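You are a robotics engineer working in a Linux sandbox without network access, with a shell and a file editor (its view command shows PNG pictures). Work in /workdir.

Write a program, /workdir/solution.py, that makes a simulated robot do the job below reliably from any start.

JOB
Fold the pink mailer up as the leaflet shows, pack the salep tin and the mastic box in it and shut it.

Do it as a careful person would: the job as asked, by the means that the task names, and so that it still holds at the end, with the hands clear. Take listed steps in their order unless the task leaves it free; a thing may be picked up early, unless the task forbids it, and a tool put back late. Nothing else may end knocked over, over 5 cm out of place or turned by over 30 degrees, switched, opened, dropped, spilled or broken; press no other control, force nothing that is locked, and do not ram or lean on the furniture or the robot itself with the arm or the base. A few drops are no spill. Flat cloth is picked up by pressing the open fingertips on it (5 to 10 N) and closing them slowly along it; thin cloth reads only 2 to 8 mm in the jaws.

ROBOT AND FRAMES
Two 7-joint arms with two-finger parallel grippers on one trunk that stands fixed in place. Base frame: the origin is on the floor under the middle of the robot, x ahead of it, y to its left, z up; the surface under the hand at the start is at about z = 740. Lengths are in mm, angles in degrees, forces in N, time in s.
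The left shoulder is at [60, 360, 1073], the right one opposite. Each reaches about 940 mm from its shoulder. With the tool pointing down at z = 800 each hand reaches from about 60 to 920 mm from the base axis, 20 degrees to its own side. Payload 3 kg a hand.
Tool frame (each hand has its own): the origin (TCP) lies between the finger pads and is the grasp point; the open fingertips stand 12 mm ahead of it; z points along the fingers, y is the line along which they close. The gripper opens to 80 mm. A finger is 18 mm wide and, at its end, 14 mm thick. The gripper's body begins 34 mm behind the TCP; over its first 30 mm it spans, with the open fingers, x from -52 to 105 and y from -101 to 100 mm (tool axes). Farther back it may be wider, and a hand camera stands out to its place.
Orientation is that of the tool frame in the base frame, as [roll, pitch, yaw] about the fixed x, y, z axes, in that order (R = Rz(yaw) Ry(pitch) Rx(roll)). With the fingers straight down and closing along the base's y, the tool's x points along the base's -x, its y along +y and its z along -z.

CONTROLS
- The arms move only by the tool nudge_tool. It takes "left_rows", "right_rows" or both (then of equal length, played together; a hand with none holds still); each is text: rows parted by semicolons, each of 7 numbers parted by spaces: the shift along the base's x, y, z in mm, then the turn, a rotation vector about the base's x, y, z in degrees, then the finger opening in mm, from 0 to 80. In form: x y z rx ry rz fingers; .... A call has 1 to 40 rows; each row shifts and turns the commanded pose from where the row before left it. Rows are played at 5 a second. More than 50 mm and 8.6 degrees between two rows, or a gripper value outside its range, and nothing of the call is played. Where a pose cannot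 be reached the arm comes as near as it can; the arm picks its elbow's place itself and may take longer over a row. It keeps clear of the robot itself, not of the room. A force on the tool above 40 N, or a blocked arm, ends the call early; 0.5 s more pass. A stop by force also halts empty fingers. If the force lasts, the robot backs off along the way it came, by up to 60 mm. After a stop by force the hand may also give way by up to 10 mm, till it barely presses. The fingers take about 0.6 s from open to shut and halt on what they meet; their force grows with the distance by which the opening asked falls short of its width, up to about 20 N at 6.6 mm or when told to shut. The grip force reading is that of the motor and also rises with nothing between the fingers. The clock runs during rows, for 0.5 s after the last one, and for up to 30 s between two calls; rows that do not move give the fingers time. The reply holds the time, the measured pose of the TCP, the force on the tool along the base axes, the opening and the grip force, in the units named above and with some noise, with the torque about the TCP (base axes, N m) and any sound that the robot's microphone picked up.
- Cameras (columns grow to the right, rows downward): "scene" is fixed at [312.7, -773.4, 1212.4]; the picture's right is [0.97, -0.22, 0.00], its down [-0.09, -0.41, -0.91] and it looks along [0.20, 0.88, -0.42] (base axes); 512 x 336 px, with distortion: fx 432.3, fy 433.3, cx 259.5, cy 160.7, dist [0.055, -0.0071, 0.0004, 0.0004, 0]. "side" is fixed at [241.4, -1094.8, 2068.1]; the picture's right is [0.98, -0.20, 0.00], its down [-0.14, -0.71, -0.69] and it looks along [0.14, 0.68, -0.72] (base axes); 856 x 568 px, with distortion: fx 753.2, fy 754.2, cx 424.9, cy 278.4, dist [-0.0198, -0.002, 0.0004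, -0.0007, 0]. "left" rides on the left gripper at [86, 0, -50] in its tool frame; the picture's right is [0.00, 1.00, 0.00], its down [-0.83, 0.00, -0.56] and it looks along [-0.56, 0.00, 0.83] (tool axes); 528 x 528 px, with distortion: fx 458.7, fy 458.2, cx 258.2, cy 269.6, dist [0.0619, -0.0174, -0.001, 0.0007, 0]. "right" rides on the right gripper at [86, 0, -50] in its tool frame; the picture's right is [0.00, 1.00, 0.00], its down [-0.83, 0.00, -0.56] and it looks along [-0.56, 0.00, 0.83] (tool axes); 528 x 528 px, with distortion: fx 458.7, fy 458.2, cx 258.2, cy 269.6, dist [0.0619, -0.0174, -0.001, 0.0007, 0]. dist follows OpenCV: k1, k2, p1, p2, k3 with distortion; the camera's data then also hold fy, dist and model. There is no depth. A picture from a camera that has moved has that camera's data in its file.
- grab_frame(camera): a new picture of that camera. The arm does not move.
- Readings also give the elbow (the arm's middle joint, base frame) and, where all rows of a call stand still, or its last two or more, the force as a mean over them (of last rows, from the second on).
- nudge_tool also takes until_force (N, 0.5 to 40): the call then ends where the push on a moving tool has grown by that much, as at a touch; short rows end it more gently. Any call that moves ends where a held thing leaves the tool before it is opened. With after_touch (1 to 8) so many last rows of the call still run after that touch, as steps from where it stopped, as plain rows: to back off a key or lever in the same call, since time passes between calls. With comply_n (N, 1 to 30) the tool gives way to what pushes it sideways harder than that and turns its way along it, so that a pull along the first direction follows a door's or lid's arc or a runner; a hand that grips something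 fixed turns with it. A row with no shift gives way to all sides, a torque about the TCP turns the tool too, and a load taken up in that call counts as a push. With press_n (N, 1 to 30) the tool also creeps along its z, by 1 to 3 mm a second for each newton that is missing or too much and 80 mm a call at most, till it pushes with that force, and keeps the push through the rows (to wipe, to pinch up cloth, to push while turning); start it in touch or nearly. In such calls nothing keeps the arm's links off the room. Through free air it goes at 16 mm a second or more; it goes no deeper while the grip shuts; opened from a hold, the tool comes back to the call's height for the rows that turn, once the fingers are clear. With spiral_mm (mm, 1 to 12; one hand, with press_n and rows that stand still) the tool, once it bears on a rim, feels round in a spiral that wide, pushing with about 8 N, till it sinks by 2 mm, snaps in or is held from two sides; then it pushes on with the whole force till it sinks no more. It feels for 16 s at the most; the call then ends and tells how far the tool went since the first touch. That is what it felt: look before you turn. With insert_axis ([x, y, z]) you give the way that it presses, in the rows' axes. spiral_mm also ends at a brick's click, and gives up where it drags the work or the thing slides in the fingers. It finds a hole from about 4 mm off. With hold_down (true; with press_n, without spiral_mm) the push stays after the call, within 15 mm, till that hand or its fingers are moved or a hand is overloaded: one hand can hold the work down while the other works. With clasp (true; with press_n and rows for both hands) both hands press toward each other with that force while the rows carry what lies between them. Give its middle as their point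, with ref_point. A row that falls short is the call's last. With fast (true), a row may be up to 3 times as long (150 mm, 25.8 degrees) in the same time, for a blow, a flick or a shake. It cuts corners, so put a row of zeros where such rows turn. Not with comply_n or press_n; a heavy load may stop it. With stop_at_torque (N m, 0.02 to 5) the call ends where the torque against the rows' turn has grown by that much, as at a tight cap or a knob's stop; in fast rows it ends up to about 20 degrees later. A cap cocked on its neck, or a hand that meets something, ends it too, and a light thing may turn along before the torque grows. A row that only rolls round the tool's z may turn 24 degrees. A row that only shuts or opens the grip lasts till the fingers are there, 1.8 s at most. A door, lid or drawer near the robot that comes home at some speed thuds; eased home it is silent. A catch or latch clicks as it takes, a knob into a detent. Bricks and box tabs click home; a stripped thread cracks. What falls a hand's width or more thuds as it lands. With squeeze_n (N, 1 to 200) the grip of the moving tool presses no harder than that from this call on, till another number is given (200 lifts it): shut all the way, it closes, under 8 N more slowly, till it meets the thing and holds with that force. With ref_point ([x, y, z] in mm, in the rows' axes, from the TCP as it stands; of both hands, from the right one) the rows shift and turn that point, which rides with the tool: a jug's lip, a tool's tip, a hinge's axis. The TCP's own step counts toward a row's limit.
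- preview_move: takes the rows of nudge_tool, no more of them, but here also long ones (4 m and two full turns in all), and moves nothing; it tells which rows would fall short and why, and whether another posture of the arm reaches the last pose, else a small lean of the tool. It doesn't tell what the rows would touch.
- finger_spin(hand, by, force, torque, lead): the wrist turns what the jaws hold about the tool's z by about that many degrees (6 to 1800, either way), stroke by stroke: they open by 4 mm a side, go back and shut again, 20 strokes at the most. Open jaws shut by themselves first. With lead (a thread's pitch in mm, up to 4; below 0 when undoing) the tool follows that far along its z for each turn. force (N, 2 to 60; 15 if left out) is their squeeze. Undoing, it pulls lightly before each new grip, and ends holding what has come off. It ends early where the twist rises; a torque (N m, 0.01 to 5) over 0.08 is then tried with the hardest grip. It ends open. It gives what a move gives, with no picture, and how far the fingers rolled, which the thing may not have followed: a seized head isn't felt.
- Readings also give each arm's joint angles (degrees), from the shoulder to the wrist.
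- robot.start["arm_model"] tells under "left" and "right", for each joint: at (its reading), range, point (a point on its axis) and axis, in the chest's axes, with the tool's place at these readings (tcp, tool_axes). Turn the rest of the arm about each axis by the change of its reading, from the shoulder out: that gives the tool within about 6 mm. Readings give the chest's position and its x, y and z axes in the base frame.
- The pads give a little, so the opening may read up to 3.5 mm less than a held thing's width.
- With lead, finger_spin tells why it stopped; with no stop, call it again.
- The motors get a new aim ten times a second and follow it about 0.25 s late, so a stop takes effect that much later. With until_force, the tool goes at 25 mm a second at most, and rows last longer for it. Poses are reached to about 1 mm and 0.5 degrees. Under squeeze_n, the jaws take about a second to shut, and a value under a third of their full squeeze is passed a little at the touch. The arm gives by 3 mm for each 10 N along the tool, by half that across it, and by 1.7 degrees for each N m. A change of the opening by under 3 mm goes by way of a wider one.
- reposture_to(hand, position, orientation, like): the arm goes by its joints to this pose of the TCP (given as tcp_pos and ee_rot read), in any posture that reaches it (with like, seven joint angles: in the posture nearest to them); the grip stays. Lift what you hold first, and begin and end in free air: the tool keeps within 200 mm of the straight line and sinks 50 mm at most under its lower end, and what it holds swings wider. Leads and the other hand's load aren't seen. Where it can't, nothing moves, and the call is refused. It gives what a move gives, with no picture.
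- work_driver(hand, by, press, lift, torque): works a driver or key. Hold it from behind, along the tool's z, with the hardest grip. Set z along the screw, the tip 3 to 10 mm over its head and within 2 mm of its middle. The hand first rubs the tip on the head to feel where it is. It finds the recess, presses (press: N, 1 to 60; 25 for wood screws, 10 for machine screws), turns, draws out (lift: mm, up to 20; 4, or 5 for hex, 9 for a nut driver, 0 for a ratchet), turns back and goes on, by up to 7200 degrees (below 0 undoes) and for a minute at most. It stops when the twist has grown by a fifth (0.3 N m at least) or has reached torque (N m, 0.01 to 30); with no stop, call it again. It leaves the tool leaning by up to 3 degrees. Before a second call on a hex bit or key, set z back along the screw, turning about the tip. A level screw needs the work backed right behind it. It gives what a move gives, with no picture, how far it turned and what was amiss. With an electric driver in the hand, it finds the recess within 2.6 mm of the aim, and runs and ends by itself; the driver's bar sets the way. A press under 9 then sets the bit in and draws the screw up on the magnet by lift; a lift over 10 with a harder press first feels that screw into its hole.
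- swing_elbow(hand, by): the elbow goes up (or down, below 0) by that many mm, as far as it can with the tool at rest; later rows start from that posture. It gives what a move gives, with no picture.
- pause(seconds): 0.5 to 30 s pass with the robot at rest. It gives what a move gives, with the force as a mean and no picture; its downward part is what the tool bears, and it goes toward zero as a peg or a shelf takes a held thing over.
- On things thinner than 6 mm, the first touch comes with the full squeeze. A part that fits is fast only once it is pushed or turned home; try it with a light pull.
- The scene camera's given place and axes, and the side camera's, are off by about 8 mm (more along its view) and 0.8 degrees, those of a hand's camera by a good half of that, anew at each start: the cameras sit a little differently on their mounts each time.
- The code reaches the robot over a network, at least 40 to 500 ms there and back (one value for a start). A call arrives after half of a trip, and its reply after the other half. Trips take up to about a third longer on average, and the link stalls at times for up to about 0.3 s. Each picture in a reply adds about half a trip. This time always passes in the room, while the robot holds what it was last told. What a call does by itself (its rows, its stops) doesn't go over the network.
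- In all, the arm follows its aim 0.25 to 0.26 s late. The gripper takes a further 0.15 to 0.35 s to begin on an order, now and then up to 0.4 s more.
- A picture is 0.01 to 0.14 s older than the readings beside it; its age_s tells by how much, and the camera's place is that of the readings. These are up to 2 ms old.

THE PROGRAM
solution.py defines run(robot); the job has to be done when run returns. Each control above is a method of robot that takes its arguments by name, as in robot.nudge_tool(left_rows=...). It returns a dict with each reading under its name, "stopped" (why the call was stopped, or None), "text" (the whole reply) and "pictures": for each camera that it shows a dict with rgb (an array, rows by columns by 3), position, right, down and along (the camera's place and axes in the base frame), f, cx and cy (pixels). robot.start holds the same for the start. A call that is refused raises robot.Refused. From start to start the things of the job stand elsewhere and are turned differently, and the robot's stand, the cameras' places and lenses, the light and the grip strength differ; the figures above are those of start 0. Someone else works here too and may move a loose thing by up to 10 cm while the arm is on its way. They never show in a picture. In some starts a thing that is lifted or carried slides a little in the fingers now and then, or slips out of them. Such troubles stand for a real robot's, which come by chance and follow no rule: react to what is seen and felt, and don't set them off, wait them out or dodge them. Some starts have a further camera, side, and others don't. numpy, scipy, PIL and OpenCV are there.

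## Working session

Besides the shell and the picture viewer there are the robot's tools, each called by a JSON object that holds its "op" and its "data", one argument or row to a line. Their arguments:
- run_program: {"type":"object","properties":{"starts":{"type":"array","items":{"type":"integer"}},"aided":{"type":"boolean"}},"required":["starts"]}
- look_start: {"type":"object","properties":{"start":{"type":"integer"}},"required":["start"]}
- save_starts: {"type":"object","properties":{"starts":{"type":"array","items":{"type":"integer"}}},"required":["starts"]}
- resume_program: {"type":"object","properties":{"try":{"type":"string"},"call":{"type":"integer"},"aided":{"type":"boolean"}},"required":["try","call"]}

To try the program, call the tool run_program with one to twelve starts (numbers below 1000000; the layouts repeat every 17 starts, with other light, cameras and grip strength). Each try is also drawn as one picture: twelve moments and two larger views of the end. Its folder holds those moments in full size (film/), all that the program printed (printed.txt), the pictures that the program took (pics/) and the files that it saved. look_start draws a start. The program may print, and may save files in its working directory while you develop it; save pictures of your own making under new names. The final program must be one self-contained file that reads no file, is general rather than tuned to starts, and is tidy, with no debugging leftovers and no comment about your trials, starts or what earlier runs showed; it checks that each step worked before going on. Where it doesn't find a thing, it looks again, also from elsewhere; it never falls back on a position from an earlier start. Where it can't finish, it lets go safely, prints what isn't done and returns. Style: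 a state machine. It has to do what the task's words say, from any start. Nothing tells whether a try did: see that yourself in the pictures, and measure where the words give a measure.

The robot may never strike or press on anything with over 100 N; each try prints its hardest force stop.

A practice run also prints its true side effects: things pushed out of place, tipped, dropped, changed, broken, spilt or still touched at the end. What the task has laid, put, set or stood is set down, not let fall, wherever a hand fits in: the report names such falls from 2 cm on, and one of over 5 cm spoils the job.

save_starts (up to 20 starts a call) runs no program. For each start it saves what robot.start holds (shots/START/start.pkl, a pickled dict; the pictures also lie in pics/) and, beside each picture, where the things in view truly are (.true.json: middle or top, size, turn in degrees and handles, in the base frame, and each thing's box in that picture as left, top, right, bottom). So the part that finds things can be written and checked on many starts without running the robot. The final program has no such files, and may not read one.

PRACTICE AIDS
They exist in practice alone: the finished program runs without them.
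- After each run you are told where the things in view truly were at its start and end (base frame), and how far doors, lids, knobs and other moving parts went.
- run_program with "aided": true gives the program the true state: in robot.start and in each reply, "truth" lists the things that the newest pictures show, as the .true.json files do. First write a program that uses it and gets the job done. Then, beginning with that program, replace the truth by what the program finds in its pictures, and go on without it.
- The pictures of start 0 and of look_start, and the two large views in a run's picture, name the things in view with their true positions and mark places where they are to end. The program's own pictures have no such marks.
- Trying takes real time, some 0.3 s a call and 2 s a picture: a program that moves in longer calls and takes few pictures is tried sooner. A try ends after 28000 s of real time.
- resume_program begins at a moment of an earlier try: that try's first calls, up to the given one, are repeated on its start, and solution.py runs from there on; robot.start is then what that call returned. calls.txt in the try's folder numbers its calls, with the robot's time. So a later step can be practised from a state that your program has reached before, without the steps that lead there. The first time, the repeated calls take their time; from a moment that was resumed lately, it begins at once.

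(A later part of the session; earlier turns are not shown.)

```bash
cd /workdir && cat src/a_base.py src/b_model.py
```

```text
"""Folds the pink mailer up, packs the salep tin and the mastic box in it and shuts the lid.

Lengths are in mm, angles in degrees, forces in N. The hand cameras find everything: a jointed model of each
thing is fitted to its coloured outline. A state machine runs the steps and looks at the result of each.
"""
import re
from collections import Counter, namedtuple
from collections.abc import Callable
from contextlib import suppress
from dataclasses import dataclass, replace
from functools import cached_property, partial
from itertools import pairwise, product

import cv2
import numpy as np
from scipy.spatial.transform import Rotation

TABLE = 740.0
LEFT, RIGHT = -1, 1
NAME = {LEFT: 'left', RIGHT: 'right'}


class Setback(Exception):
    """A step did not come off."""


def require(condition, otherwise):
    if not condition:
        raise Setback(otherwise)


# ---------------------------------------------------------------------------------------------- geometry

def vec(*v):
    return np.array(v, float)


def sin(a):
    return np.sin(np.radians(a))


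def cos(a):
    return np.cos(np.radians(a))


def polar(radius, a):
    return radius * vec(cos(a), sin(a))


def heading(x, y):
    return np.degrees(np.arctan2(y, x))


def wrap(a, middle=0.0):
    return (a - middle + 180) % 360 - 180 + middle


def sweep(start, end, steps):
    return np.linspace(start, end, steps + 1)[1:]


UPRIGHT = Rotation.from_euler('x', 180, degrees=True)


def attitude(az, lean, tilt):
    """The camera's side of the hand faces az; the fingers point towards it by lean and to its left by tilt."""
    return Rotation.from_euler('ZYX', [az, -lean, tilt], degrees=True) * UPRIGHT


@dataclass(frozen=True)
class Pose:
    """A pose of the tool and, unless it is to stay as it is, the opening of its fingers."""
    p: np.ndarray
    az: float
    lean: float = 0.0
    tilt: float = 0.0
    grip: float = None

    @property
    def R(self):
        return attitude(self.az, self.lean, self.tilt)

    def moved(self, d):
        return replace(self, p=self.p + d)

    def up(self, dz):
        return self.moved(vec(0, 0, dz))

    def drawn_back(self, d):
        return self.moved(self.R.apply([0, 0, -d]))

    def opened(self, grip):
        return replace(self, grip=grip)

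    def flipped(self):
        """The same places for the fingers, with the camera on the other side."""
        return replace(self, az=self.az + 180, lean=-self.lean, tilt=-self.tilt)


@dataclass(frozen=True)
class Frame:
    """A place on the table. In the mailer's, x runs along the long side of its floor and y towards the lid."""
    x: float
    y: float
    yaw: float

    def along(self, x, y, z=0.0):
        return vec(x * cos(self.yaw) - y * sin(self.yaw), x * sin(self.yaw) + y * cos(self.yaw), z)

    def point(self, x, y, z=0.0):
        return vec(self.x, self.y, TABLE) + self.along(x, y, z)

    def local(self, p):
        return Frame(0, 0, -self.yaw).along(*(p - vec(self.x, self.y, TABLE)))

    def turned(self, by):
        return replace(self, yaw=self.yaw + by)

    def towards(self, other, k):
        return Frame(self.x + k * (other.x - self.x), self.y + k * (other.y - self.y),
                     self.yaw + k * wrap(other.yaw - self.yaw))

    def pose(self, side, at, az, lean=0.0, tilt=0.0, grip=None, ref=(0, 0, 0)):
        """The pose that brings the tool's point ref to at; written for the right, mirrored for the left."""
        pose = Pose(self.point(side * at[0], at[1], at[2]), self.yaw + (az if side == RIGHT else 180 - az),
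                    lean, side * tilt, grip)
        return pose.moved(-pose.R.apply(vec(ref[0], side * ref[1], ref[2])))


# ---------------------------------------------------------------------------------------------- the things

CARD = 3.0
SKIN = CARD / 2
HALF_X, HALF_Y = 88.3, 56.6
FRONT, BACK, LID, TUCK = 57.6, 57.8, 109.8, 51.3
SIDE, ROLL, STRIP = 58.1, 6.7, 120.2
EAR_X, WING_X = 85.0, 77.0
ITEM_HEIGHT = 17.0
GRIP_HEIGHT = 17.0


def rotation(axis, angle):
    return cv2.Rodrigues(np.radians(angle) * axis)[0]


class Part:
    """A flat piece of a thing: its outline as it lies on the table, and the crease by which it hangs on its parent."""

    def __init__(self, outline, parent=None, crease=(0, 0), bulge=0.0):
        self.outline = np.array(outline, np.float32)
        if cv2.contourArea(self.outline, True) < 0:
            self.outline = self.outline[::-1].copy()
        self.parent, self.bulge = parent, bulge
        self.crease = vec(*crease, 0)
        self.axis = np.cross(np.sign(self.crease), (0, 0, 1))
        self.corner = self.outline.min(0) - 2
        self.raster = np.zeros(np.ceil(2 * (self.outline.max(0) + 2 - self.corner)).astype(int)[::-1], np.uint8)
        cv2.fillPoly(self.raster, [np.round(2 * (self.outline - self.corner)).astype(np.int32)], 1)

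    def contains(self, points):
        last = np.array(self.raster.shape[::-1]) - 1
        column, row = np.clip(np.round(2 * (points - self.corner)), 0, last).astype(int).T
        return self.raster[row, column] > 0

    def border(self):
        """Points along the outline, each with its outward direction."""
        for a, b in zip(self.outline, np.roll(self.outline, -1, 0)):
            length = np.linalg.norm(b - a)
            n = round(length / 4)
            for i in range(n):
                yield *(a + (b - a) * (i + 0.5) / n), 0, (b - a)[1] / length, (a - b)[0] / length, 0


class Thing:
    """A thing made of parts, and what is known of its place and of the angles of its creases."""

    def __init__(self, name, tint, width, thickness, parts):
        self.name, self.tint, self.width, self.thickness, self.parts = name, tint, width, thickness, parts
        self.frame, self.floor = None, 0.0
        self.angles = {hinge: 0.0 for hinge in list(parts)[1:]}
        self.loose, self.hints = {}, {}
        border = np.array([(i, *point) for i, part in enumerate(parts.values()) for point in part.border()])
        self.owner, self.border, self.outward = border[:, 0].astype(int), border[:, 1:4], border[:, 4:]
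        neighbour = np.array([[cv2.pointPolygonTest(part.outline, (x, y), False) > 0 for part in parts.values()]
                              for x, y, _ in self.border + 0.3 * self.outward])
        self.creased = neighbour.any(1)
        self.cut = ~self.creased & (thickness == CARD)
        bulges = np.array([part.bulge for part in parts.values()])
        self.bulge = self.creased * bulges[np.maximum(self.owner, neighbour.argmax(1))]

    @property
    def side(self):
        return LEFT if self.frame.y > 0 else RIGHT

    @property
    def flaps(self):
        """The parts on which no others hang."""
        return [hinge for hinge in self.angles if all(part.parent != hinge for part in self.parts.values())]

    @property
    def flat_corners(self):
        return cv2.convexHull(np.vstack([part.outline for part in self.parts.values()]))[:, 0]

    @property
    def state(self):
        return vec(self.frame.x, self.frame.y, self.frame.yaw, *self.angles.values())

    def adopt(self, state):
        self.frame = Frame(*state[:3])
        self.angles = dict(zip(self.angles, state[3:]))
        self.loose, self.hints = {}, {}

    def expect(self, loose, hints=None):
        """Notes the angles that some creases are about to be folded to, and where others will go along with that."""
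        self.loose, self.hints = loose, hints or {}

    def placed(self, state):
        """The rotation and the shift that bring each part from its flat outline to its place."""
        places = {'floor': (rotation(vec(0, 0, 1), state[2]), vec(*state[:2], TABLE + self.floor + self.thickness / 2))}
        for hinge, angle in zip(self.angles, state[3:]):
            part = self.parts[hinge]
            R, t = places[part.parent]
            turned = R @ rotation(part.axis, angle)
            places[hinge] = turned, t + (R - turned) @ part.crease
        return tuple(np.array(column) for column in zip(*places.values()))


def both_sides(*right_half):
    return list(right_half) + [(-x, y) for x, y in right_half[::-1]]


def make_mailer():
    front, lid, tuck = -HALF_Y - FRONT, HALF_Y + BACK, HALF_Y + BACK + LID
    roll, end = HALF_X + SIDE, HALF_X + STRIP
    notch = [(11 * sin(a), front + 11 * cos(a)) for a in range(90, 0, -30)]
    rounding = [(49.3 + 23 * cos(a), tuck + TUCK - 23 + 23 * sin(a)) for a in np.linspace(0, 90, 6)]
    parts = {'floor': Part(both_sides((HALF_X, -HALF_Y), (HALF_X, HALF_Y))),
             'front': Part(both_sides((EAR_X, -HALF_Y), (EAR_X, front), *notch), 'floor', (0, -HALF_Y)),
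             'back': Part(both_sides((EAR_X, HALF_Y), (EAR_X, lid)), 'floor', (0, HALF_Y)),
             'lid': Part(both_sides((WING_X, lid), (WING_X, tuck)), 'back', (0, lid), 0.8),
             'tuck': Part(both_sides((72.3, tuck), *rounding), 'lid', (0, tuck), 0.8)}
    ear = np.array([(EAR_X, 58.7), (133, 58.7), (137, 62.7), (137, 96), (113, 110), (EAR_X, 112.2)])
    wing = np.array([(WING_X, 117), (84, 118), (92, 121.5), (101, 128.7), (110, 138.4), (118, 149.7), (125.6, 164),
                     (125.6, 200.4), (WING_X, 217)])
    inner = [(roll + ROLL, 53.3), (end, 50.3), (end, 39), (end + 2.8, 39), (end + 2.8, 20), (end, 20)]
    for side in NAME:
        def strip(*far_half):
            return [(side * x, y) for x, y in far_half] + [(side * x, -y) for x, y in far_half[::-1]]

        parts.update({
            ('front ear', side): Part(ear * (side, -1), 'front', (side * EAR_X, 0), 0.8),
            ('back ear', side): Part(ear * (side, 1), 'back', (side * EAR_X, 0), 0.8),
            ('wing', side): Part(wing * (side, 1), 'lid', (side * WING_X, 0)),
            ('outer', side): Part(strip((HALF_X, 57.5), (roll, 57.5)), 'floor', (side * HALF_X, 0)),
            ('top', side): Part(strip((roll, 53.5), (roll + ROLL, 53.3)), ('outer', side), (side * roll, 0), 1.1),
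            ('inner', side): Part(strip(*inner), ('top', side), (side * (roll + ROLL), 0), 1.1)})
    return Thing('pink mailer', 'pink', 2 * HALF_Y, CARD, parts)


def make_item(name, tint, length, width, rounding=0.0):
    x, y = length / 2 - rounding, width / 2 - rounding / 3
    return Thing(name, tint, width, ITEM_HEIGHT, {'floor': Part(both_sides((x, -y), (x, y)))})


# ---------------------------------------------------------------------------------------------- eyes

COARSE = 4
FINGER_BOX = ((-13, 13), (-1, 28), (-34, 14))
HAND_BOXES = (((-25, 25), (-105, 105), (-100, -32)),
              ((-56, 108), (-22, 22), (-100, -44)),
              ((-50, 50), (-60, 60), (-260, -100)))


def disc(size):
    return cv2.getStructuringElement(cv2.MORPH_ELLIPSE, (size, size))


def grown(mask, size):
    return cv2.dilate(mask.astype(np.uint8), disc(size)) > 0


def sample(image, points):
    points = points.astype(np.float32).reshape(len(points), -1, 2)
    return cv2.remap(image, points[..., 0], points[..., 1], cv2.INTER_LINEAR)


class View:
    """A picture of a hand camera, freed of distortion and sorted into the colours of the three things."""

    def __init__(self, side, picture, hands):
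        self.side, self.hands = side, hands
        self.focal, self.centre = vec(picture['f'], picture['fy']), vec(picture['cx'], picture['cy'])
        self.given = np.array([picture[axis] for axis in ('right', 'down', 'along')]).T, np.array(picture['position'])
        self.axes, self.position = self.given
        K = np.array([[picture['f'], 0, picture['cx']], [0, picture['fy'], picture['cy']], [0, 0, 1]])
        rgb, dist = np.asarray(picture['rgb'], np.float32), np.array(picture['dist'], float)
        self.in_picture = cv2.undistort(np.ones(rgb.shape[:2], np.float32), K, dist) > 0.99
        red, green, blue = cv2.split(np.log(cv2.GaussianBlur(cv2.undistort(rgb, K, dist), (0, 0), 0.7) + 8))
        r, b = red - green, blue - green
        self.colours = {'pink': (r > 0.23) & (r + 1.5 * b > 0.03) & (b < 0.05),
                        'teal': (r < -0.2) & (b < 0), 'yellow': (b < -0.66) & (r < 0.5)}
        self.maps = {}

    def mounted(self, offset):
        """The camera's axes and position if it sits turned and shifted by offset from where it is said to be."""
        axes, position = self.given
        return axes @ cv2.Rodrigues(np.radians(offset[:3]))[0], position + axes @ offset[3:]

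    def project(self, points, camera=None):
        axes, position = camera or (self.axes, self.position)
        seen = (points - position) @ axes
        return self.centre + self.focal * seen[..., :2] / np.maximum(seen[..., 2:], 10)

    def rays(self, pixels):
        return np.insert((pixels - self.centre) / self.focal, 2, 1, axis=-1) @ self.axes.T

    def on_table(self, pixel, height):
        ray = self.rays(pixel)
        return self.position + ray * (TABLE + height - self.position[2]) / min(ray[2], -0.1)

    def paint(self, canvas, points, scale=1):
        corners = np.clip((self.project(points) + 0.5) / scale - 0.5, -2000, 2000)
        cv2.fillConvexPoly(canvas, cv2.convexHull((16 * corners).astype(np.int32)), 1, shift=4)

    @cached_property
    def free(self):
        """Where the picture is not hidden by a hand."""
        hidden = np.zeros(self.in_picture.shape, np.uint8)
        for side, hand in self.hands.items():
            finger = np.array(list(product(*FINGER_BOX))) + (0, hand.grip / 2, 0)
            others = [np.array(list(product(*box))) for box in HAND_BOXES] if side != self.side else []
            for corners in [finger, finger * (1, -1, 1)] + others:
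                self.paint(hidden, hand.p + hand.R.apply(corners))
        return ~grown((hidden > 0) | ~self.in_picture, 7)

    def map(self, tint):
        """The picture as +1 on the colour and -1 off it, where that can be told, and the same at a small size."""
        if tint not in self.maps:
            mask, known = self.colours[tint].astype(np.uint8), self.free
            if tint == 'pink':
                known = known & ~grown(self.colours['teal'] | self.colours['yellow'], 9)
            else:
                mask = cv2.morphologyEx(cv2.morphologyEx(mask, cv2.MORPH_OPEN, disc(2)), cv2.MORPH_CLOSE, disc(9))
                for contour in cv2.findContours(mask, cv2.RETR_EXTERNAL, cv2.CHAIN_APPROX_SIMPLE)[0]:
                    cv2.fillConvexPoly(mask, cv2.convexHull(contour), 1)
            signed = (2.0 * mask - 1).astype(np.float32)
            small = cv2.resize(np.where(known, signed, mask).astype(np.float32), None, fx=1 / COARSE, fy=1 / COARSE,
                               interpolation=cv2.INTER_AREA)
            self.maps[tint] = cv2.GaussianBlur(signed, (0, 0), 0.8), known.astype(np.float32), small
        return self.maps[tint]


class Edges:
    """The points of a thing's border at which a view should show its colour end, and by how many mm it misses them."""

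    def __init__(self, thing, state, view, reach):
        R, t = thing.placed(state)
        owner, border, outward = thing.owner, thing.border, thing.outward
        eye = np.einsum('kji,kj->ki', R, view.position - t)
        sight = eye[owner] - border
        distance, beyond, above = np.linalg.norm(sight, axis=1), (sight * outward).sum(1), sight[:, 2]
        face = np.outer(np.sign(above), (0, 0, thing.thickness / 2))
        local = border + face * np.select([thing.creased, thing.cut | (beyond < 0)], [0, 1], -1)[:, None]

        def placed(points):
            return np.einsum('nij,nj->ni', R[owner], points) + t[owner]

        def shift_to(points):
            return view.project(placed(points)) - pixels

        pixels = view.project(placed(local))
        scale = view.focal[0] / np.maximum((placed(local) - view.position) @ view.axes[:, 2], 10)
        normal = shift_to(local + np.cross(outward, (0, 0, 1)))[:, ::-1] * (1, -1)
        normal /= np.linalg.norm(normal, axis=1, keepdims=True) + 1e-9
        normal *= np.sign((shift_to(local + outward) * normal).sum(1, keepdims=True))
        cut_shows = thing.cut & ((shift_to(border - face) * normal).sum(1) > 2)
        millimetre = normal * scale[:, None]

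        behind = np.full(len(owner), np.inf)
        for probe in (1.0, 3.0):
            rays = view.rays(pixels + probe * millimetre)
            rays /= np.linalg.norm(rays, axis=1, keepdims=True)
            for i, part in enumerate(thing.parts.values()):
                along = rays @ R[i]
                depth = -eye[i, 2] / (along[:, 2] + 1e-9)
                hit = (depth > 0) & (owner != i) & part.contains(eye[i, :2] + depth[:, None] * along[:, :2])
                behind[hit] = np.minimum(behind, depth)[hit]
        signed, known, _ = view.map(thing.tint)
        self.expected = ((np.isinf(behind) | cut_shows & (behind > distance + 10))
                         & (np.abs(above) > 0.06 * distance) & (sample(known, pixels)[:, 0] > 0.9))

        steps = np.arange(-reach, reach + 0.1, 0.5)
        start = pixels + thing.bulge[:, None] * millimetre
        profile = sample(signed, start[:, None] + steps[:, None] * millimetre[:, None])
        before, after = profile[:, :-1], profile[:, 1:]
        crossing = steps[:-1] + 0.5 * before / (np.abs(before - after) + 1e-9)
        ends = np.where((before > 0) & (after <= 0), crossing, np.inf)
        self.miss = np.where(self.expected, ends[np.arange(len(ends)), np.abs(ends).argmin(1)], np.inf)
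        self.found = found = np.isfinite(self.miss)
        self.view, self.owner, self.local = view, owner[found], local[found]
        self.target = pixels[found] + self.miss[found, None] * millimetre[found]
        self.gauge = normal[found] / scale[found, None]

    def misses(self, places, camera=None):
        R, t = places
        points = np.einsum('nij,nj->ni', R[self.owner], self.local) + t[self.owner]
        return ((self.view.project(points, camera) - self.target) * self.gauge).sum(1)


def cover(thing, state, views):
    """By how many small pixels the thing, in that state, covers more of its colour than of anything else."""
    lift = vec(0, 0, thing.thickness / 2)
    solids = []
    for part, R, t in zip(thing.parts.values(), *thing.placed(state)):
        middle = part.outline @ R[:, :2].T + t
        solids.append(np.vstack([middle + R @ lift, middle - R @ lift]) if thing.thickness > CARD else middle)
    total = 0.0
    for view in views:
        small = view.map(thing.tint)[2]
        canvas = np.zeros(small.shape, np.float32)
        for solid in solids:
            view.paint(canvas, solid, COARSE)
        total += np.vdot(canvas, small)
    return total


def climb(score, state, indices, steps):
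    """Changes one entry of the state at a time, by ever smaller steps, for as long as the score grows."""
    best = score(state)
    for step in steps:
        for _ in range(8):
            before = best
            for i, change in product(indices, (step, -step)):
                trial = state + np.eye(len(state))[i] * change / (2 if i == 2 else 1)
                value = score(trial)
                if value > best:
                    state, best = trial, value
            if best == before:
                break
    return state


def swung(state, index, step):
    """The state with one crease at all the angles that it can have."""
    unit = np.eye(len(state))[index]
    return [state + by * unit for by in range(-150, 151, step) if by == 0 or -40 < state[index] + by < 125]


def least_squares_step(misses, values, prior, spread):
    """One Gauss-Newton step that gives little weight to far misses and keeps the values near their prior."""
    now = misses(values)
    if len(now) < 8:
        return values
    slopes = np.array([misses(values + 0.01 * unit) - now for unit in np.eye(len(values))]).T / 0.01
    weights = 0.5 / (1 + (now / max(0.7, 1.5 * np.median(np.abs(now)))) ** 2)
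    matrix = slopes.T @ (slopes * weights[:, None]) + np.diag(spread ** -2.0)
    return values - np.linalg.solve(matrix, slopes.T @ (weights * now) + (values - prior) / spread ** 2)


class Eyes:
    """Fits the models of the things to views: first roughly by area, then finely by their edges."""

    def __init__(self):
        self.offsets = dict.fromkeys(NAME, np.zeros(6))
        self.calibrated = False

    def tolerance(self, thing):
        """How far from its expected place an edge of the thing may be seen."""
        if not self.calibrated:
            return 12.0
        return 1.5 if thing.thickness == CARD else 3.5

    def view(self, side, picture, hands):
        view = View(side, picture, hands)
        if self.calibrated:
            view.axes, view.position = view.mounted(self.offsets[side])
        return view

    def fit(self, thing, state, views, spread, margins=(6, 3, 1.5, 1)):
        free, prior, state = spread > 0, state, state.copy()
        for margin in margins:
            edges = [Edges(thing, state, view, self.tolerance(thing) + margin) for view in views]

            def misses(values):
                state[free] = values
                places = thing.placed(state)
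                return np.concatenate([edge.misses(places) for edge in edges])

            for _ in range(2):
                state[free] = least_squares_step(misses, state[free], prior[free], spread[free])
        return state

    def agreement(self, thing, state, views, among=True):
        """How many of the border's points are where the views show them, and how many should be."""
        edges = [Edges(thing, state, view, self.tolerance(thing)) for view in views]
        return sum(np.sum(edge.found & among) for edge in edges), sum(np.sum(edge.expected & among) for edge in edges)

    def accept(self, thing, state, views, least):
        """Takes the state as true if the views bear out most of its border, and at least this share of all."""
        agreeing, expected = self.agreement(thing, state, views)
        if agreeing < max(0.65 * expected, least * np.sum(~thing.creased)):
            return False
        thing.adopt(state)
        return True

    def blobs(self, thing, views):
        """The places of the largest patches of the thing's colour."""
        for view in views:
            _, _, stats, centres = cv2.connectedComponentsWithStats((view.map(thing.tint)[2] > 0).astype(np.uint8))
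            for k in np.argsort(-stats[1:, cv2.CC_STAT_AREA])[:2] + 1:
                if stats[k, cv2.CC_STAT_AREA] > 20:
                    yield view.on_table(COARSE * (centres[k] + 0.5), thing.floor + thing.thickness)

    def find(self, thing, views):
        """Searches the views for a thing, wherever it is, with its creases as they were last seen."""
        def score(state):
            return cover(thing, state, views)

        thing.floor = 0.0
        angles, middle = vec(*thing.angles.values()), thing.flat_corners.mean(0)
        guesses = [climb(score, vec(*(spot - Frame(0, 0, yaw).along(*middle))[:2], yaw, *angles), range(3), (30,))
                   for spot in self.blobs(thing, views) for yaw in range(0, 360 if thing.angles else 180, 30)]
        if not guesses:
            return False
        best = sorted(guesses, key=score)[-4:]
        state = max((climb(score, guess, range(3), (16, 8, 4, 2)) for guess in best), key=score)
        return self.accept(thing, self.fit(thing, state, views, vec(30, 30, 30, *0 * angles)), views, 0.5)

    def rethink(self, thing, state, views, flap):
        """Where a view belies the cut edge of a flap, tries that flap at all angles."""
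        i = list(thing.parts).index(flap)
        rim = thing.cut & (thing.owner == i)

        def belies(view):
            agreeing, expected = self.agreement(thing, state, [view], rim)
            return expected - agreeing > max(5, 0.5 * expected)

        def merit(trial):
            agreeing, expected = self.agreement(thing, trial, views, rim)
            return cover(thing, trial, views) + 3 * agreeing - expected - 0.1 * np.abs(trial - state).sum()

        return max(swung(state, 2 + i, 3), key=merit) if any(map(belies, views)) else state

    def follow(self, thing, views):
        """Measures a thing that is near where it was, with the creases that have been worked on at any angle."""
        old = thing.state
        new = vec(*old[:3], *{**thing.angles, **thing.hints, **thing.loose}.values())
        loose = [3 + i for i, hinge in enumerate(thing.angles) if hinge in thing.loose]

        def score(state):
            return cover(thing, state, views) - 0.2 * np.abs(state - new).sum()

        state = climb(score, new, range(3), (16, 8, 4))
        if loose:
            state = max((vec(*state[:3], *(old + k * (new - old))[3:]) for k in np.linspace(0, 1, 6)), key=score)
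        for i in loose:
            state = max(swung(state, i, 10), key=score)
        for _ in range(2):
            state = climb(score, state, [0, 1, 2] + loose, (12, 6, 3, 1.5))
            R, t = thing.placed(state)
            lying = (R[1:, 2, 2] > cos(1)) & (t[1:, 2] < t[0, 2] + 1)
            spread = vec(30, 30, 30, *np.where(lying, 0, 1.5))
            spread[loose] = 6
            state = fitted = self.fit(thing, state, views, spread)
            for flap in thing.flaps if self.calibrated else ():
                state = self.rethink(thing, state, views, flap)
            if np.abs(state - fitted).max() < 10:
                break
            new += state - fitted
        return self.accept(thing, self.fit(thing, state, views, spread, (1, 1)), views, 0.15)

    def calibrate(self, thing, views):
        """Fits the place of the flat blank together with the offsets of both cameras."""
        state = vec(*thing.state[:3], *np.zeros(len(thing.angles)))
        state = climb(lambda trial: cover(thing, trial, views), state, range(3), (16, 8, 4, 2))
        values = prior = vec(*state[:3], *np.zeros(12))
        spread = vec(30, 30, 30, *[1, 1, 1, 6, 6, 6] * 2)
        for reach in (14, 12, 8, 5, 3, 2, 2):
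            edges = [Edges(thing, state, view, reach) for view in views]

            def misses(values):
                state[:3] = values[:3]
                self.offsets = dict(zip(NAME, values[3:].reshape(2, 6)))
                places = thing.placed(state)
                return np.concatenate([e.misses(places, e.view.mounted(self.offsets[e.view.side])) for e in edges])

            for _ in range(2):
                values = least_squares_step(misses, values, prior, spread)
            misses(values)
            for view in views:
                view.axes, view.position = view.mounted(self.offsets[view.side])
        self.calibrated = True
        self.calibrated = self.accept(thing, state, views, 1.0)
```

```bash
cd /workdir && cat src/c_arms.py; sed -n 1,260p src/d_job.py
```

```text
# ---------------------------------------------------------------------------------------------- arms

DOWN = [0, 0, -1]
TIP, FINGER = 12.4, 14.0
INNER_EDGE, OUTER_EDGE = (-9, 0, TIP), (9, 0, TIP)
ELBOW_UP = (0, 0, 0, 135, 0, 45, -90)
ELBOW_IN = (90, 70, -97, 132, 73, 84, -134)
ELBOW_OUT = (-80, 30, 90, 135, -38, 52, -58)


def rest(side):
    return Pose(vec(540, -330 * side, TABLE + 230), -90 * side)


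class Arms:
    """Moves the hands along ways (lists of poses) and keeps track of what they were last told."""

    def __init__(self, robot):
        self.robot = robot
        self.reply = robot.start
        self.holding = {}
        self.clicks = 0
        self.aim = {side: self.measured(side).opened(float(np.clip(round(self.opening(side)), 0, 80)))
                    for side in NAME}

    def read(self, side, what):
        return np.array(self.reply[f'{NAME[side]}_{what}'], float)

    def force(self, side):
        return self.read(side, 'force')

    def opening(self, side):
        return float(self.read(side, 'opening'))

    def measured(self, side):
        turn = Rotation.from_euler('xyz', self.read(side, 'ee_rot'), degrees=True) * UPRIGHT.inv()
        az, pitch, tilt = turn.as_euler('ZYX', degrees=True)
        return Pose(self.read(side, 'tcp_pos'), wrap(az, -120 * side), -pitch, tilt)

    def picture(self, side):
        return self.robot.grab_frame(camera=NAME[side])['pictures'][NAME[side]]

    def wait(self, seconds):
        self.reply = self.robot.pause(seconds=seconds)

    def rows(self, side, way, step, turn):
        """The rows that lead along a way, the number of the pose that each heads for, and the last pose."""
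        here, rows, targets = self.aim[side], [], []
        for k, goal in enumerate(way):
            goal = replace(goal, az=wrap(goal.az, -120 * side), grip=here.grip if goal.grip is None else goal.grip)
            shift = goal.p - here.p
            angles = vec(here.az, here.lean, here.tilt)
            swing = vec(goal.az, goal.lean, goal.tilt) - angles
            n = int(max(1, np.ceil(max(np.linalg.norm(shift) / step, np.abs(swing).sum() / turn) - 1e-6)))
            for i in range(n):
                before, after = attitude(*angles + swing * i / n), attitude(*angles + swing * (i + 1) / n)
                rows.append([*shift / n, *(after * before.inv()).as_rotvec(degrees=True), goal.grip])
                targets.append(k)
            here = goal
        return rows, targets, here

    def move(self, ways, step=45.0, turn=8.0, wait=0, **options):
        """Plays a way for each hand named, then wait rows at rest. Gives what is left of the ways after a stop."""
        plans = {side: self.rows(side, way, step, turn) for side, way in ways.items()}
        n = max(len(rows) for rows, _, _ in plans.values()) + wait
        for rows, targets, end in plans.values():
            targets += targets[-1:] * (n - len(rows))
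            rows += [[0] * 6 + [end.grip]] * (n - len(rows))
        for i in range(0, n, 40):
            text = {f'{NAME[side]}_rows': ';'.join(' '.join(f'{v:.3f}' for v in row) for row in rows[i:i + 40])
                    for side, (rows, _, _) in plans.items()}
            self.reply = self.robot.nudge_tool(**text, **options)
            self.clicks += len(re.findall(r'heard:.*click', self.reply['text']))
            row = re.search(r'(?:stopped in|as far as the arm can:) row (\d+)', self.reply['text'])
            if row or self.reply['stopped']:
                row = min(i + (int(row[1]) - 1 if row else 0), n - 1)
                for side in NAME:
                    self.aim[side] = self.measured(side).opened(
                        plans[side][0][row][6] if side in plans else self.aim[side].grip)
                return {side: ways[side][targets[row]:] for side, (_, targets, _) in plans.items()}
        for side, (_, _, end) in plans.items():
            self.aim[side] = end.up(self.measured(side).p[2] - end.p[2]) if 'press_n' in options else end
        return {}

    def go(self, ways, **options):
        """Moves to the end of the ways, and goes on after a stop unless a free hand has run into something."""
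        for _ in range(4):
            ways = self.move(ways, **options)
            if not ways:
                return
            side = LEFT if '(left hand)' in self.reply['text'] else RIGHT
            if 'force on the tool passed' in self.reply['text'] and side not in self.holding:
                break
            for holder, push in self.holding.items():
                if holder not in ways:
                    self.bear(holder, push)
        raise Setback('a hand could not get along its way')

    def grip(self, side, opening, wait=2, **options):
        self.go({side: [self.aim[side].opened(opening)]}, wait=wait, **options)

    def bear(self, side, push, tries=9):
        """Edges on until the hand pushes with the given force."""
        for _ in range(tries):
            miss = push + self.force(side)
            if np.linalg.norm(miss) < 1.5 + 0.05 * np.linalg.norm(push):
                return
            shift = 0.35 * miss
            self.move({side: [self.aim[side].moved(shift * min(1, 4 / np.linalg.norm(shift)))]}, step=1.5, wait=3)

    def hold(self, side, pose, force, sideways=0):
        """Comes down on the card at pose and stays pressed on it."""
        self.holding[side] = vec(0, 0, -force) + sideways
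        self.go({side: [pose.up(z) for z in (17, 10, 6, 4, 2)]}, step=8, wait=3)
        self.bear(side, self.holding[side])
        require(abs(self.measured(side).p[2] - pose.p[2]) < 8, 'the card is not where the hand was to hold it')

    def touch(self, side, pose):
        """Sets the fingertips lightly on the table at pose."""
        self.go({side: [pose.up(z) for z in (13, 6, 3, 1, -0.5)]}, step=12, wait=3)
        for _ in range(6):
            if self.force(side)[2] > 1.5:
                return
            self.go({side: [self.aim[side].up(-1)]}, wait=3)

    def let_go(self, side):
        """Takes a holding hand off the card, up and outwards."""
        at, out = self.aim[side], vec(0, -side, 0)
        self.go({side: [at.up(12), at.up(35).moved(30 * out), at.up(70).moved(130 * out)]})
        del self.holding[side]

    def way_home(self, side):
        x, y, z = self.aim[side].p
        return [replace(self.aim[side], p=vec(x, (y + rest(side).p[1]) / 2, max(z, TABLE + 150))), rest(side)]

    def settle(self, side, posture=ELBOW_UP):
        """Brings the hand to its resting place and the arm into the given posture."""
        home = rest(side)
        self.go({side: self.way_home(side)})
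        astray = np.linalg.norm(self.measured(side).p - home.p) > 2.5
        if astray or np.abs(self.read(side, 'joint angles') - posture)[[1, 4]].max() > 10:
            self.reply = self.robot.reposture_to(hand=NAME[side], position=home.p.tolist(), like=list(posture),
                                                 orientation=home.R.as_euler('xyz', degrees=True).tolist())


# ---------------------------------------------------------------------------------------------- the job

LOOKOUTS = ((540, 260, 0), (540, 400, 22), (680, 240, 10), (420, 240, 10), (680, 420, 22), (420, 420, 22))
Load = namedtuple('Load', 'side item grasp')


def rim(crease, radius, angle, y=0.0):
    """A point on the underside of a flap that has come up by angle about its crease in the table's plane."""
    return (crease + radius * cos(angle) + SKIN * sin(angle), y, SKIN + radius * sin(angle) - SKIN * cos(angle))


class Job:
    """The steps. Each ends with a look at its result, and raises Setback if something goes wrong on the way.

    The lead hand is the one on the lid's side of the blank once that lies across the robot. Steps that are done on
    both sides of the mailer take which: 1 for the side of the lead hand, -1 for the other.
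    """

    def __init__(self, robot):
        self.arms = Arms(robot)
        self.eyes = Eyes()
        self.mailer = make_mailer()
        self.tin, self.mastic = make_item('salep tin', 'teal', 95, 56, 3), make_item('mastic box', 'yellow', 80, 50)
        self.lead = None
        self.flat_place = None
        self.load = None
        self.packed = set()

    @property
    def box(self):
        return self.mailer.frame

    @property
    def across(self):
        """The mailer's frame, turned so that x runs towards the front wall and the lid, one for each hand."""
        return self.box.turned(90 * self.lead)

    @property
    def lid_is_up(self):
        return self.angle('back') > 45

    def angle(self, *hinges):
        return sum(self.mailer.angles[hinge] for hinge in hinges)

    # ------------------------------------------------------------------ looking

    def view(self, side):
        hands = {hand: self.arms.measured(hand).opened(self.arms.opening(hand)) for hand in NAME}
        return self.eyes.view(side, self.arms.picture(side), hands)

    def views_from(self, poses):
        self.arms.go({side: [pose.opened(80)] for side, pose in poses.items()}, wait=2)
        return [self.view(side) for side in poses]

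    def sees(self, thing, poses):
        views = self.views_from(poses)
        return self.eyes.follow(thing, views) or self.eyes.find(thing, views)

    def seek(self, *things):
        """Looks over the table from one place after another until the things are found."""
        missing = list(things)
        for x, y, lean in LOOKOUTS:
            views = self.views_from({side: Pose(vec(x, -y * side, TABLE + 330), -90 * side, lean) for side in NAME})
            missing = [thing for thing in missing if not self.eyes.find(thing, views)]
            if not missing:
                return
        raise Setback(f'the {missing[0].name} is nowhere to be seen')

    def vantage(self, side, ahead, height, az=-90.0, lean=0.0):
        x, y, _ = self.box.point(0, 10 if self.lid_is_up else 80)
        return Frame(x, y, -90).pose(side, (170, ahead, height), az + 90, lean)

    def look(self, sides=None):
        """Measures the mailer anew with the hands that are free, and from other places if that fails."""
        arms = self.arms
        sides = sides or [side for side in NAME if side not in arms.holding]
        arms.go({side: arms.way_home(side) for side in sides})
        wings_in = self.angle(('wing', LEFT), ('wing', RIGHT)) > 130
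        best = (50, 300, -90, -8) if wings_in else (0, 270 if self.lid_is_up else 230)
        for place in (best, (-60, 290), (0, 330)):
            if self.sees(self.mailer, {side: self.vantage(side, *place) for side in sides}):
                return
        raise Setback('the mailer cannot be made out')

    def trace(self, side, item):
        """Looks for an item that has left the hand: in the mailer, and then on the table."""
        item.floor, seen = CARD, False
        if self.lid_is_up:
            self.arms.settle(-side)
            seen = any(self.sees(item, {side: self.box.pose(side, (x, 13, 280), -90, 15)}) for x in (0, 60))
            self.arms.settle(side)
        if not seen:
            self.seek(item)
        if self.lid_is_up and self.is_inside(item):
            self.packed.add(item)
        self.load = None

    # ------------------------------------------------------------------ after a setback

    def put_back(self, side, grasp):
        x, y, _ = self.box.local(self.arms.aim[side].p)
        if self.lid_is_up and side * x < 200:
            way = ((side * x, y, 95), (side * x, -27, 95), (215, -30, 95), (215, -30, 36))
            self.arms.go({side: [self.over_floor(side, *at) for at in way]}, step=30)
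        self.arms.go({side: [grasp.up(18)]}, step=30)
        self.set_down(side, grasp)

    def retreat(self):
        """Puts back what is being carried and takes both hands away from their work to their resting places."""
        arms = self.arms
        holders, arms.holding = arms.holding, {}
        if self.load and self.has(self.load.side, self.load.item):
            self.put_back(self.load.side, self.load.grasp)
        for side in sorted(NAME, key=lambda hand: hand in holders):
            if side not in holders:
                wider = np.clip(arms.opening(side) + 18, 30, 80)
                arms.move({side: [arms.aim[side].opened(wider)]}, wait=3, squeeze_n=200)
            at = arms.aim[side].up(4)
            arms.move({side: [at, at.drawn_back(15), at.drawn_back(50).up(20)]}, step=15)
            arms.settle(side)

    def recover(self):
        self.retreat()
        if self.mailer.frame:
            self.look()
        if self.load:
            self.trace(self.load.side, self.load.item)

    # ------------------------------------------------------------------ making room

    def survey(self):
        self.seek(self.mailer, self.tin, self.mastic)
        self.lead = RIGHT if cos(self.box.yaw) < 0 else LEFT
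        self.flat_place = Frame(float(np.clip(self.box.x, 530, 600)), 50 * self.lead, 90 + 90 * self.lead)

    def obstacles(self):
        return [item for item in (self.tin, self.mastic) if self.in_the_way(item.frame.x, item.frame.y)]

    def in_the_way(self, x, y):
        """Whether an item at this place would lie where the blank is turned or the hands work."""
        frames = [self.box.towards(self.flat_place, k) for k in np.linspace(0, 1, 11)]
        corners = np.array([frame.point(*c)[:2] for frame in frames for c in self.mailer.flat_corners])
        return np.hypot(x - self.flat_place.x, y) < 370 or np.linalg.norm(corners - (x, y), axis=1).min() < 65

    def pick(self, item, az_wanted):
        """Takes an item from the table. Gives the hand and the pose in which it was gripped."""
        arms, side = self.arms, item.side

        def above(z):
            az = min((item.frame.yaw, item.frame.yaw + 180), key=lambda a: abs(wrap(a + az_wanted * side)))
            return Pose(item.frame.point(0, 0, z) + max(0, z - 70) / 2 * vec(cos(az), sin(az), 0), az, grip=80)

        arms.go({-side: arms.way_home(-side)})
        height = 170
        for _ in range(8):
            before = item.frame.point(0, 0)
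            if not self.sees(item, {side: above(height)}):
                if height > 70:
                    self.seek(item)
                    arms.settle(-side)
                height = 170
            elif self.lid_is_up and abs(self.box.local(item.frame.point(0, 0))[0]) < 195:
                self.draw_away(side, item)
                height = 170
            elif height > 70 or np.linalg.norm(item.frame.point(0, 0) - before) > 8:
                height = 70
            else:
                break
        else:
            raise Setback(f'the {item.name} does not stay in view')
        grasp = above(GRIP_HEIGHT).opened(0)
        arms.go({side: [above(36)]})
        require(not arms.move({side: [grasp.opened(80)]}, step=5, until_force=8),
                f'a finger came down on the {item.name}')
        self.load = Load(side, item, grasp)
        arms.grip(side, 0, wait=4)
        require(self.has(side, item), f'the fingers missed the {item.name}')
        return side, grasp

    def draw_away(self, side, item):
        """Slides an item under a fingertip from beside the mailer to where the hand has room to take it."""
        arms = self.arms
        x, y, _ = self.box.local(item.frame.point(0, 0))
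        require(not self.is_inside(item), f'the {item.name} cannot be reached')
        top = self.box.pose(side, (side * x, y, ITEM_HEIGHT), -90, 0, -15, 0, ref=(0, -FINGER, TIP))
        out = self.box.along(side * 230 - x, 0)
        arms.go({side: [top.up(80).moved(out), top.up(50), top.up(15)]}, step=30)
        arms.move({side: [top.up(2)]}, step=4, until_force=5)
        arms.move({side: [arms.aim[side]]}, wait=5, press_n=4, insert_axis=DOWN)
        arms.go({side: [arms.aim[side].moved(out)]}, step=4, press_n=4, insert_axis=DOWN)
        arms.go({side: [arms.aim[side].up(z) for z in (4, 25, 110)]})
        item.frame = Frame(*(item.frame.point(0, 0) + out)[:2], item.frame.yaw)

    def has(self, side, item):
        return abs(self.arms.opening(side) - item.width + 1.5) < 4

    def carry(self, side, item, way, **options):
        self.arms.go({side: way}, **options)
        require(self.has(side, item), f'the {item.name} slipped out of the fingers')

    def set_down(self, side, pose):
        """Lowers what the hand holds until it stands on the table at pose, and lets go."""
        arms = self.arms
        arms.go({side: [pose.up(12)]}, step=30)
        arms.move({side: [pose.up(0.5)]}, step=4, wait=1, until_force=4)
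        arms.grip(side, 80, wait=3)
        arms.go({side: [arms.aim[side].up(120)]})

    def clear(self):
        """Moves the two items to the sides if they lie in the way."""
        for item in self.obstacles():
            side, grasp = self.pick(item, 90)
            x = self.flat_place.x
            y = next(y for y in -side * np.arange(380, 800, 20) if not self.in_the_way(x, y))
            spot = Pose(vec(x, y, grasp.p[2]), 0 if cos(grasp.az) > 0 else 180, grip=0)
            self.carry(side, item, [grasp.up(18), spot.up(18)], step=30, wait=1)
            self.set_down(side, spot)
            item.frame, self.load = Frame(x, y, spot.az), None
            self.arms.settle(side)

    def lies_across(self):
        goal, box = self.flat_place, self.box
        return abs(wrap(goal.yaw - box.yaw)) < 10 and abs(goal.x - box.x) < 25 and abs(goal.y - box.y) < 40

    def turn(self):
        """Slides the blank under two fingertips until it lies across the robot."""
        self.look()
        for _ in range(3):
            if not self.lies_across():
                self.slide(self.box, self.flat_place)
                self.look()

    def slide(self, start, goal):
        arms = self.arms
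        spot = max(product((-112, 112), (-55, 55)), key=lambda p: min(frame.along(*p)[1] for frame in (start, goal)))

        def at(k, side):
            frame = start.towards(goal, k)
            out = -side * frame.along(*spot)
            return Pose(frame.point(0, 0, CARD + TIP) + out, heading(*out[:2]), grip=0)

        arms.go({side: [at(0, side).up(120)] for side in NAME})
        arms.go({side: [at(0, side).up(z) for z in (15, 6, 2)] for side in NAME}, step=25, wait=2)
        arms.move({side: [arms.aim[side]] for side in NAME}, wait=5, press_n=5, insert_axis=DOWN)
        length = max(sum(np.linalg.norm(at(k + 0.1, side).p - at(k, side).p) for k in np.arange(0, 1.1, 0.1))
                     for side in NAME)
        arms.go({side: [at(k, side).up(arms.aim[side].p[2] - at(k, side).p[2])
                        for k in sweep(0, 1.12, int(length / 3) + 1)] for side in NAME},
                press_n=5, insert_axis=DOWN)
        arms.go({side: [arms.aim[side].up(z) for z in (4, 25, 110)] for side in NAME})
        self.mailer.frame = goal

    def calibrate(self):
        """Finds how the cameras sit on the hands, from views of the flat blank from several directions."""
        views = []
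        for place in ((-70, 230, -165, 0), (0, 170, -90, 15), (70, 230, -20, 0), (0, 230, -90, 0)):
            views += self.views_from({side: self.vantage(side, *place) for side in NAME})
        self.eyes.calibrate(self.mailer, views)

    # ------------------------------------------------------------------ front and back
```

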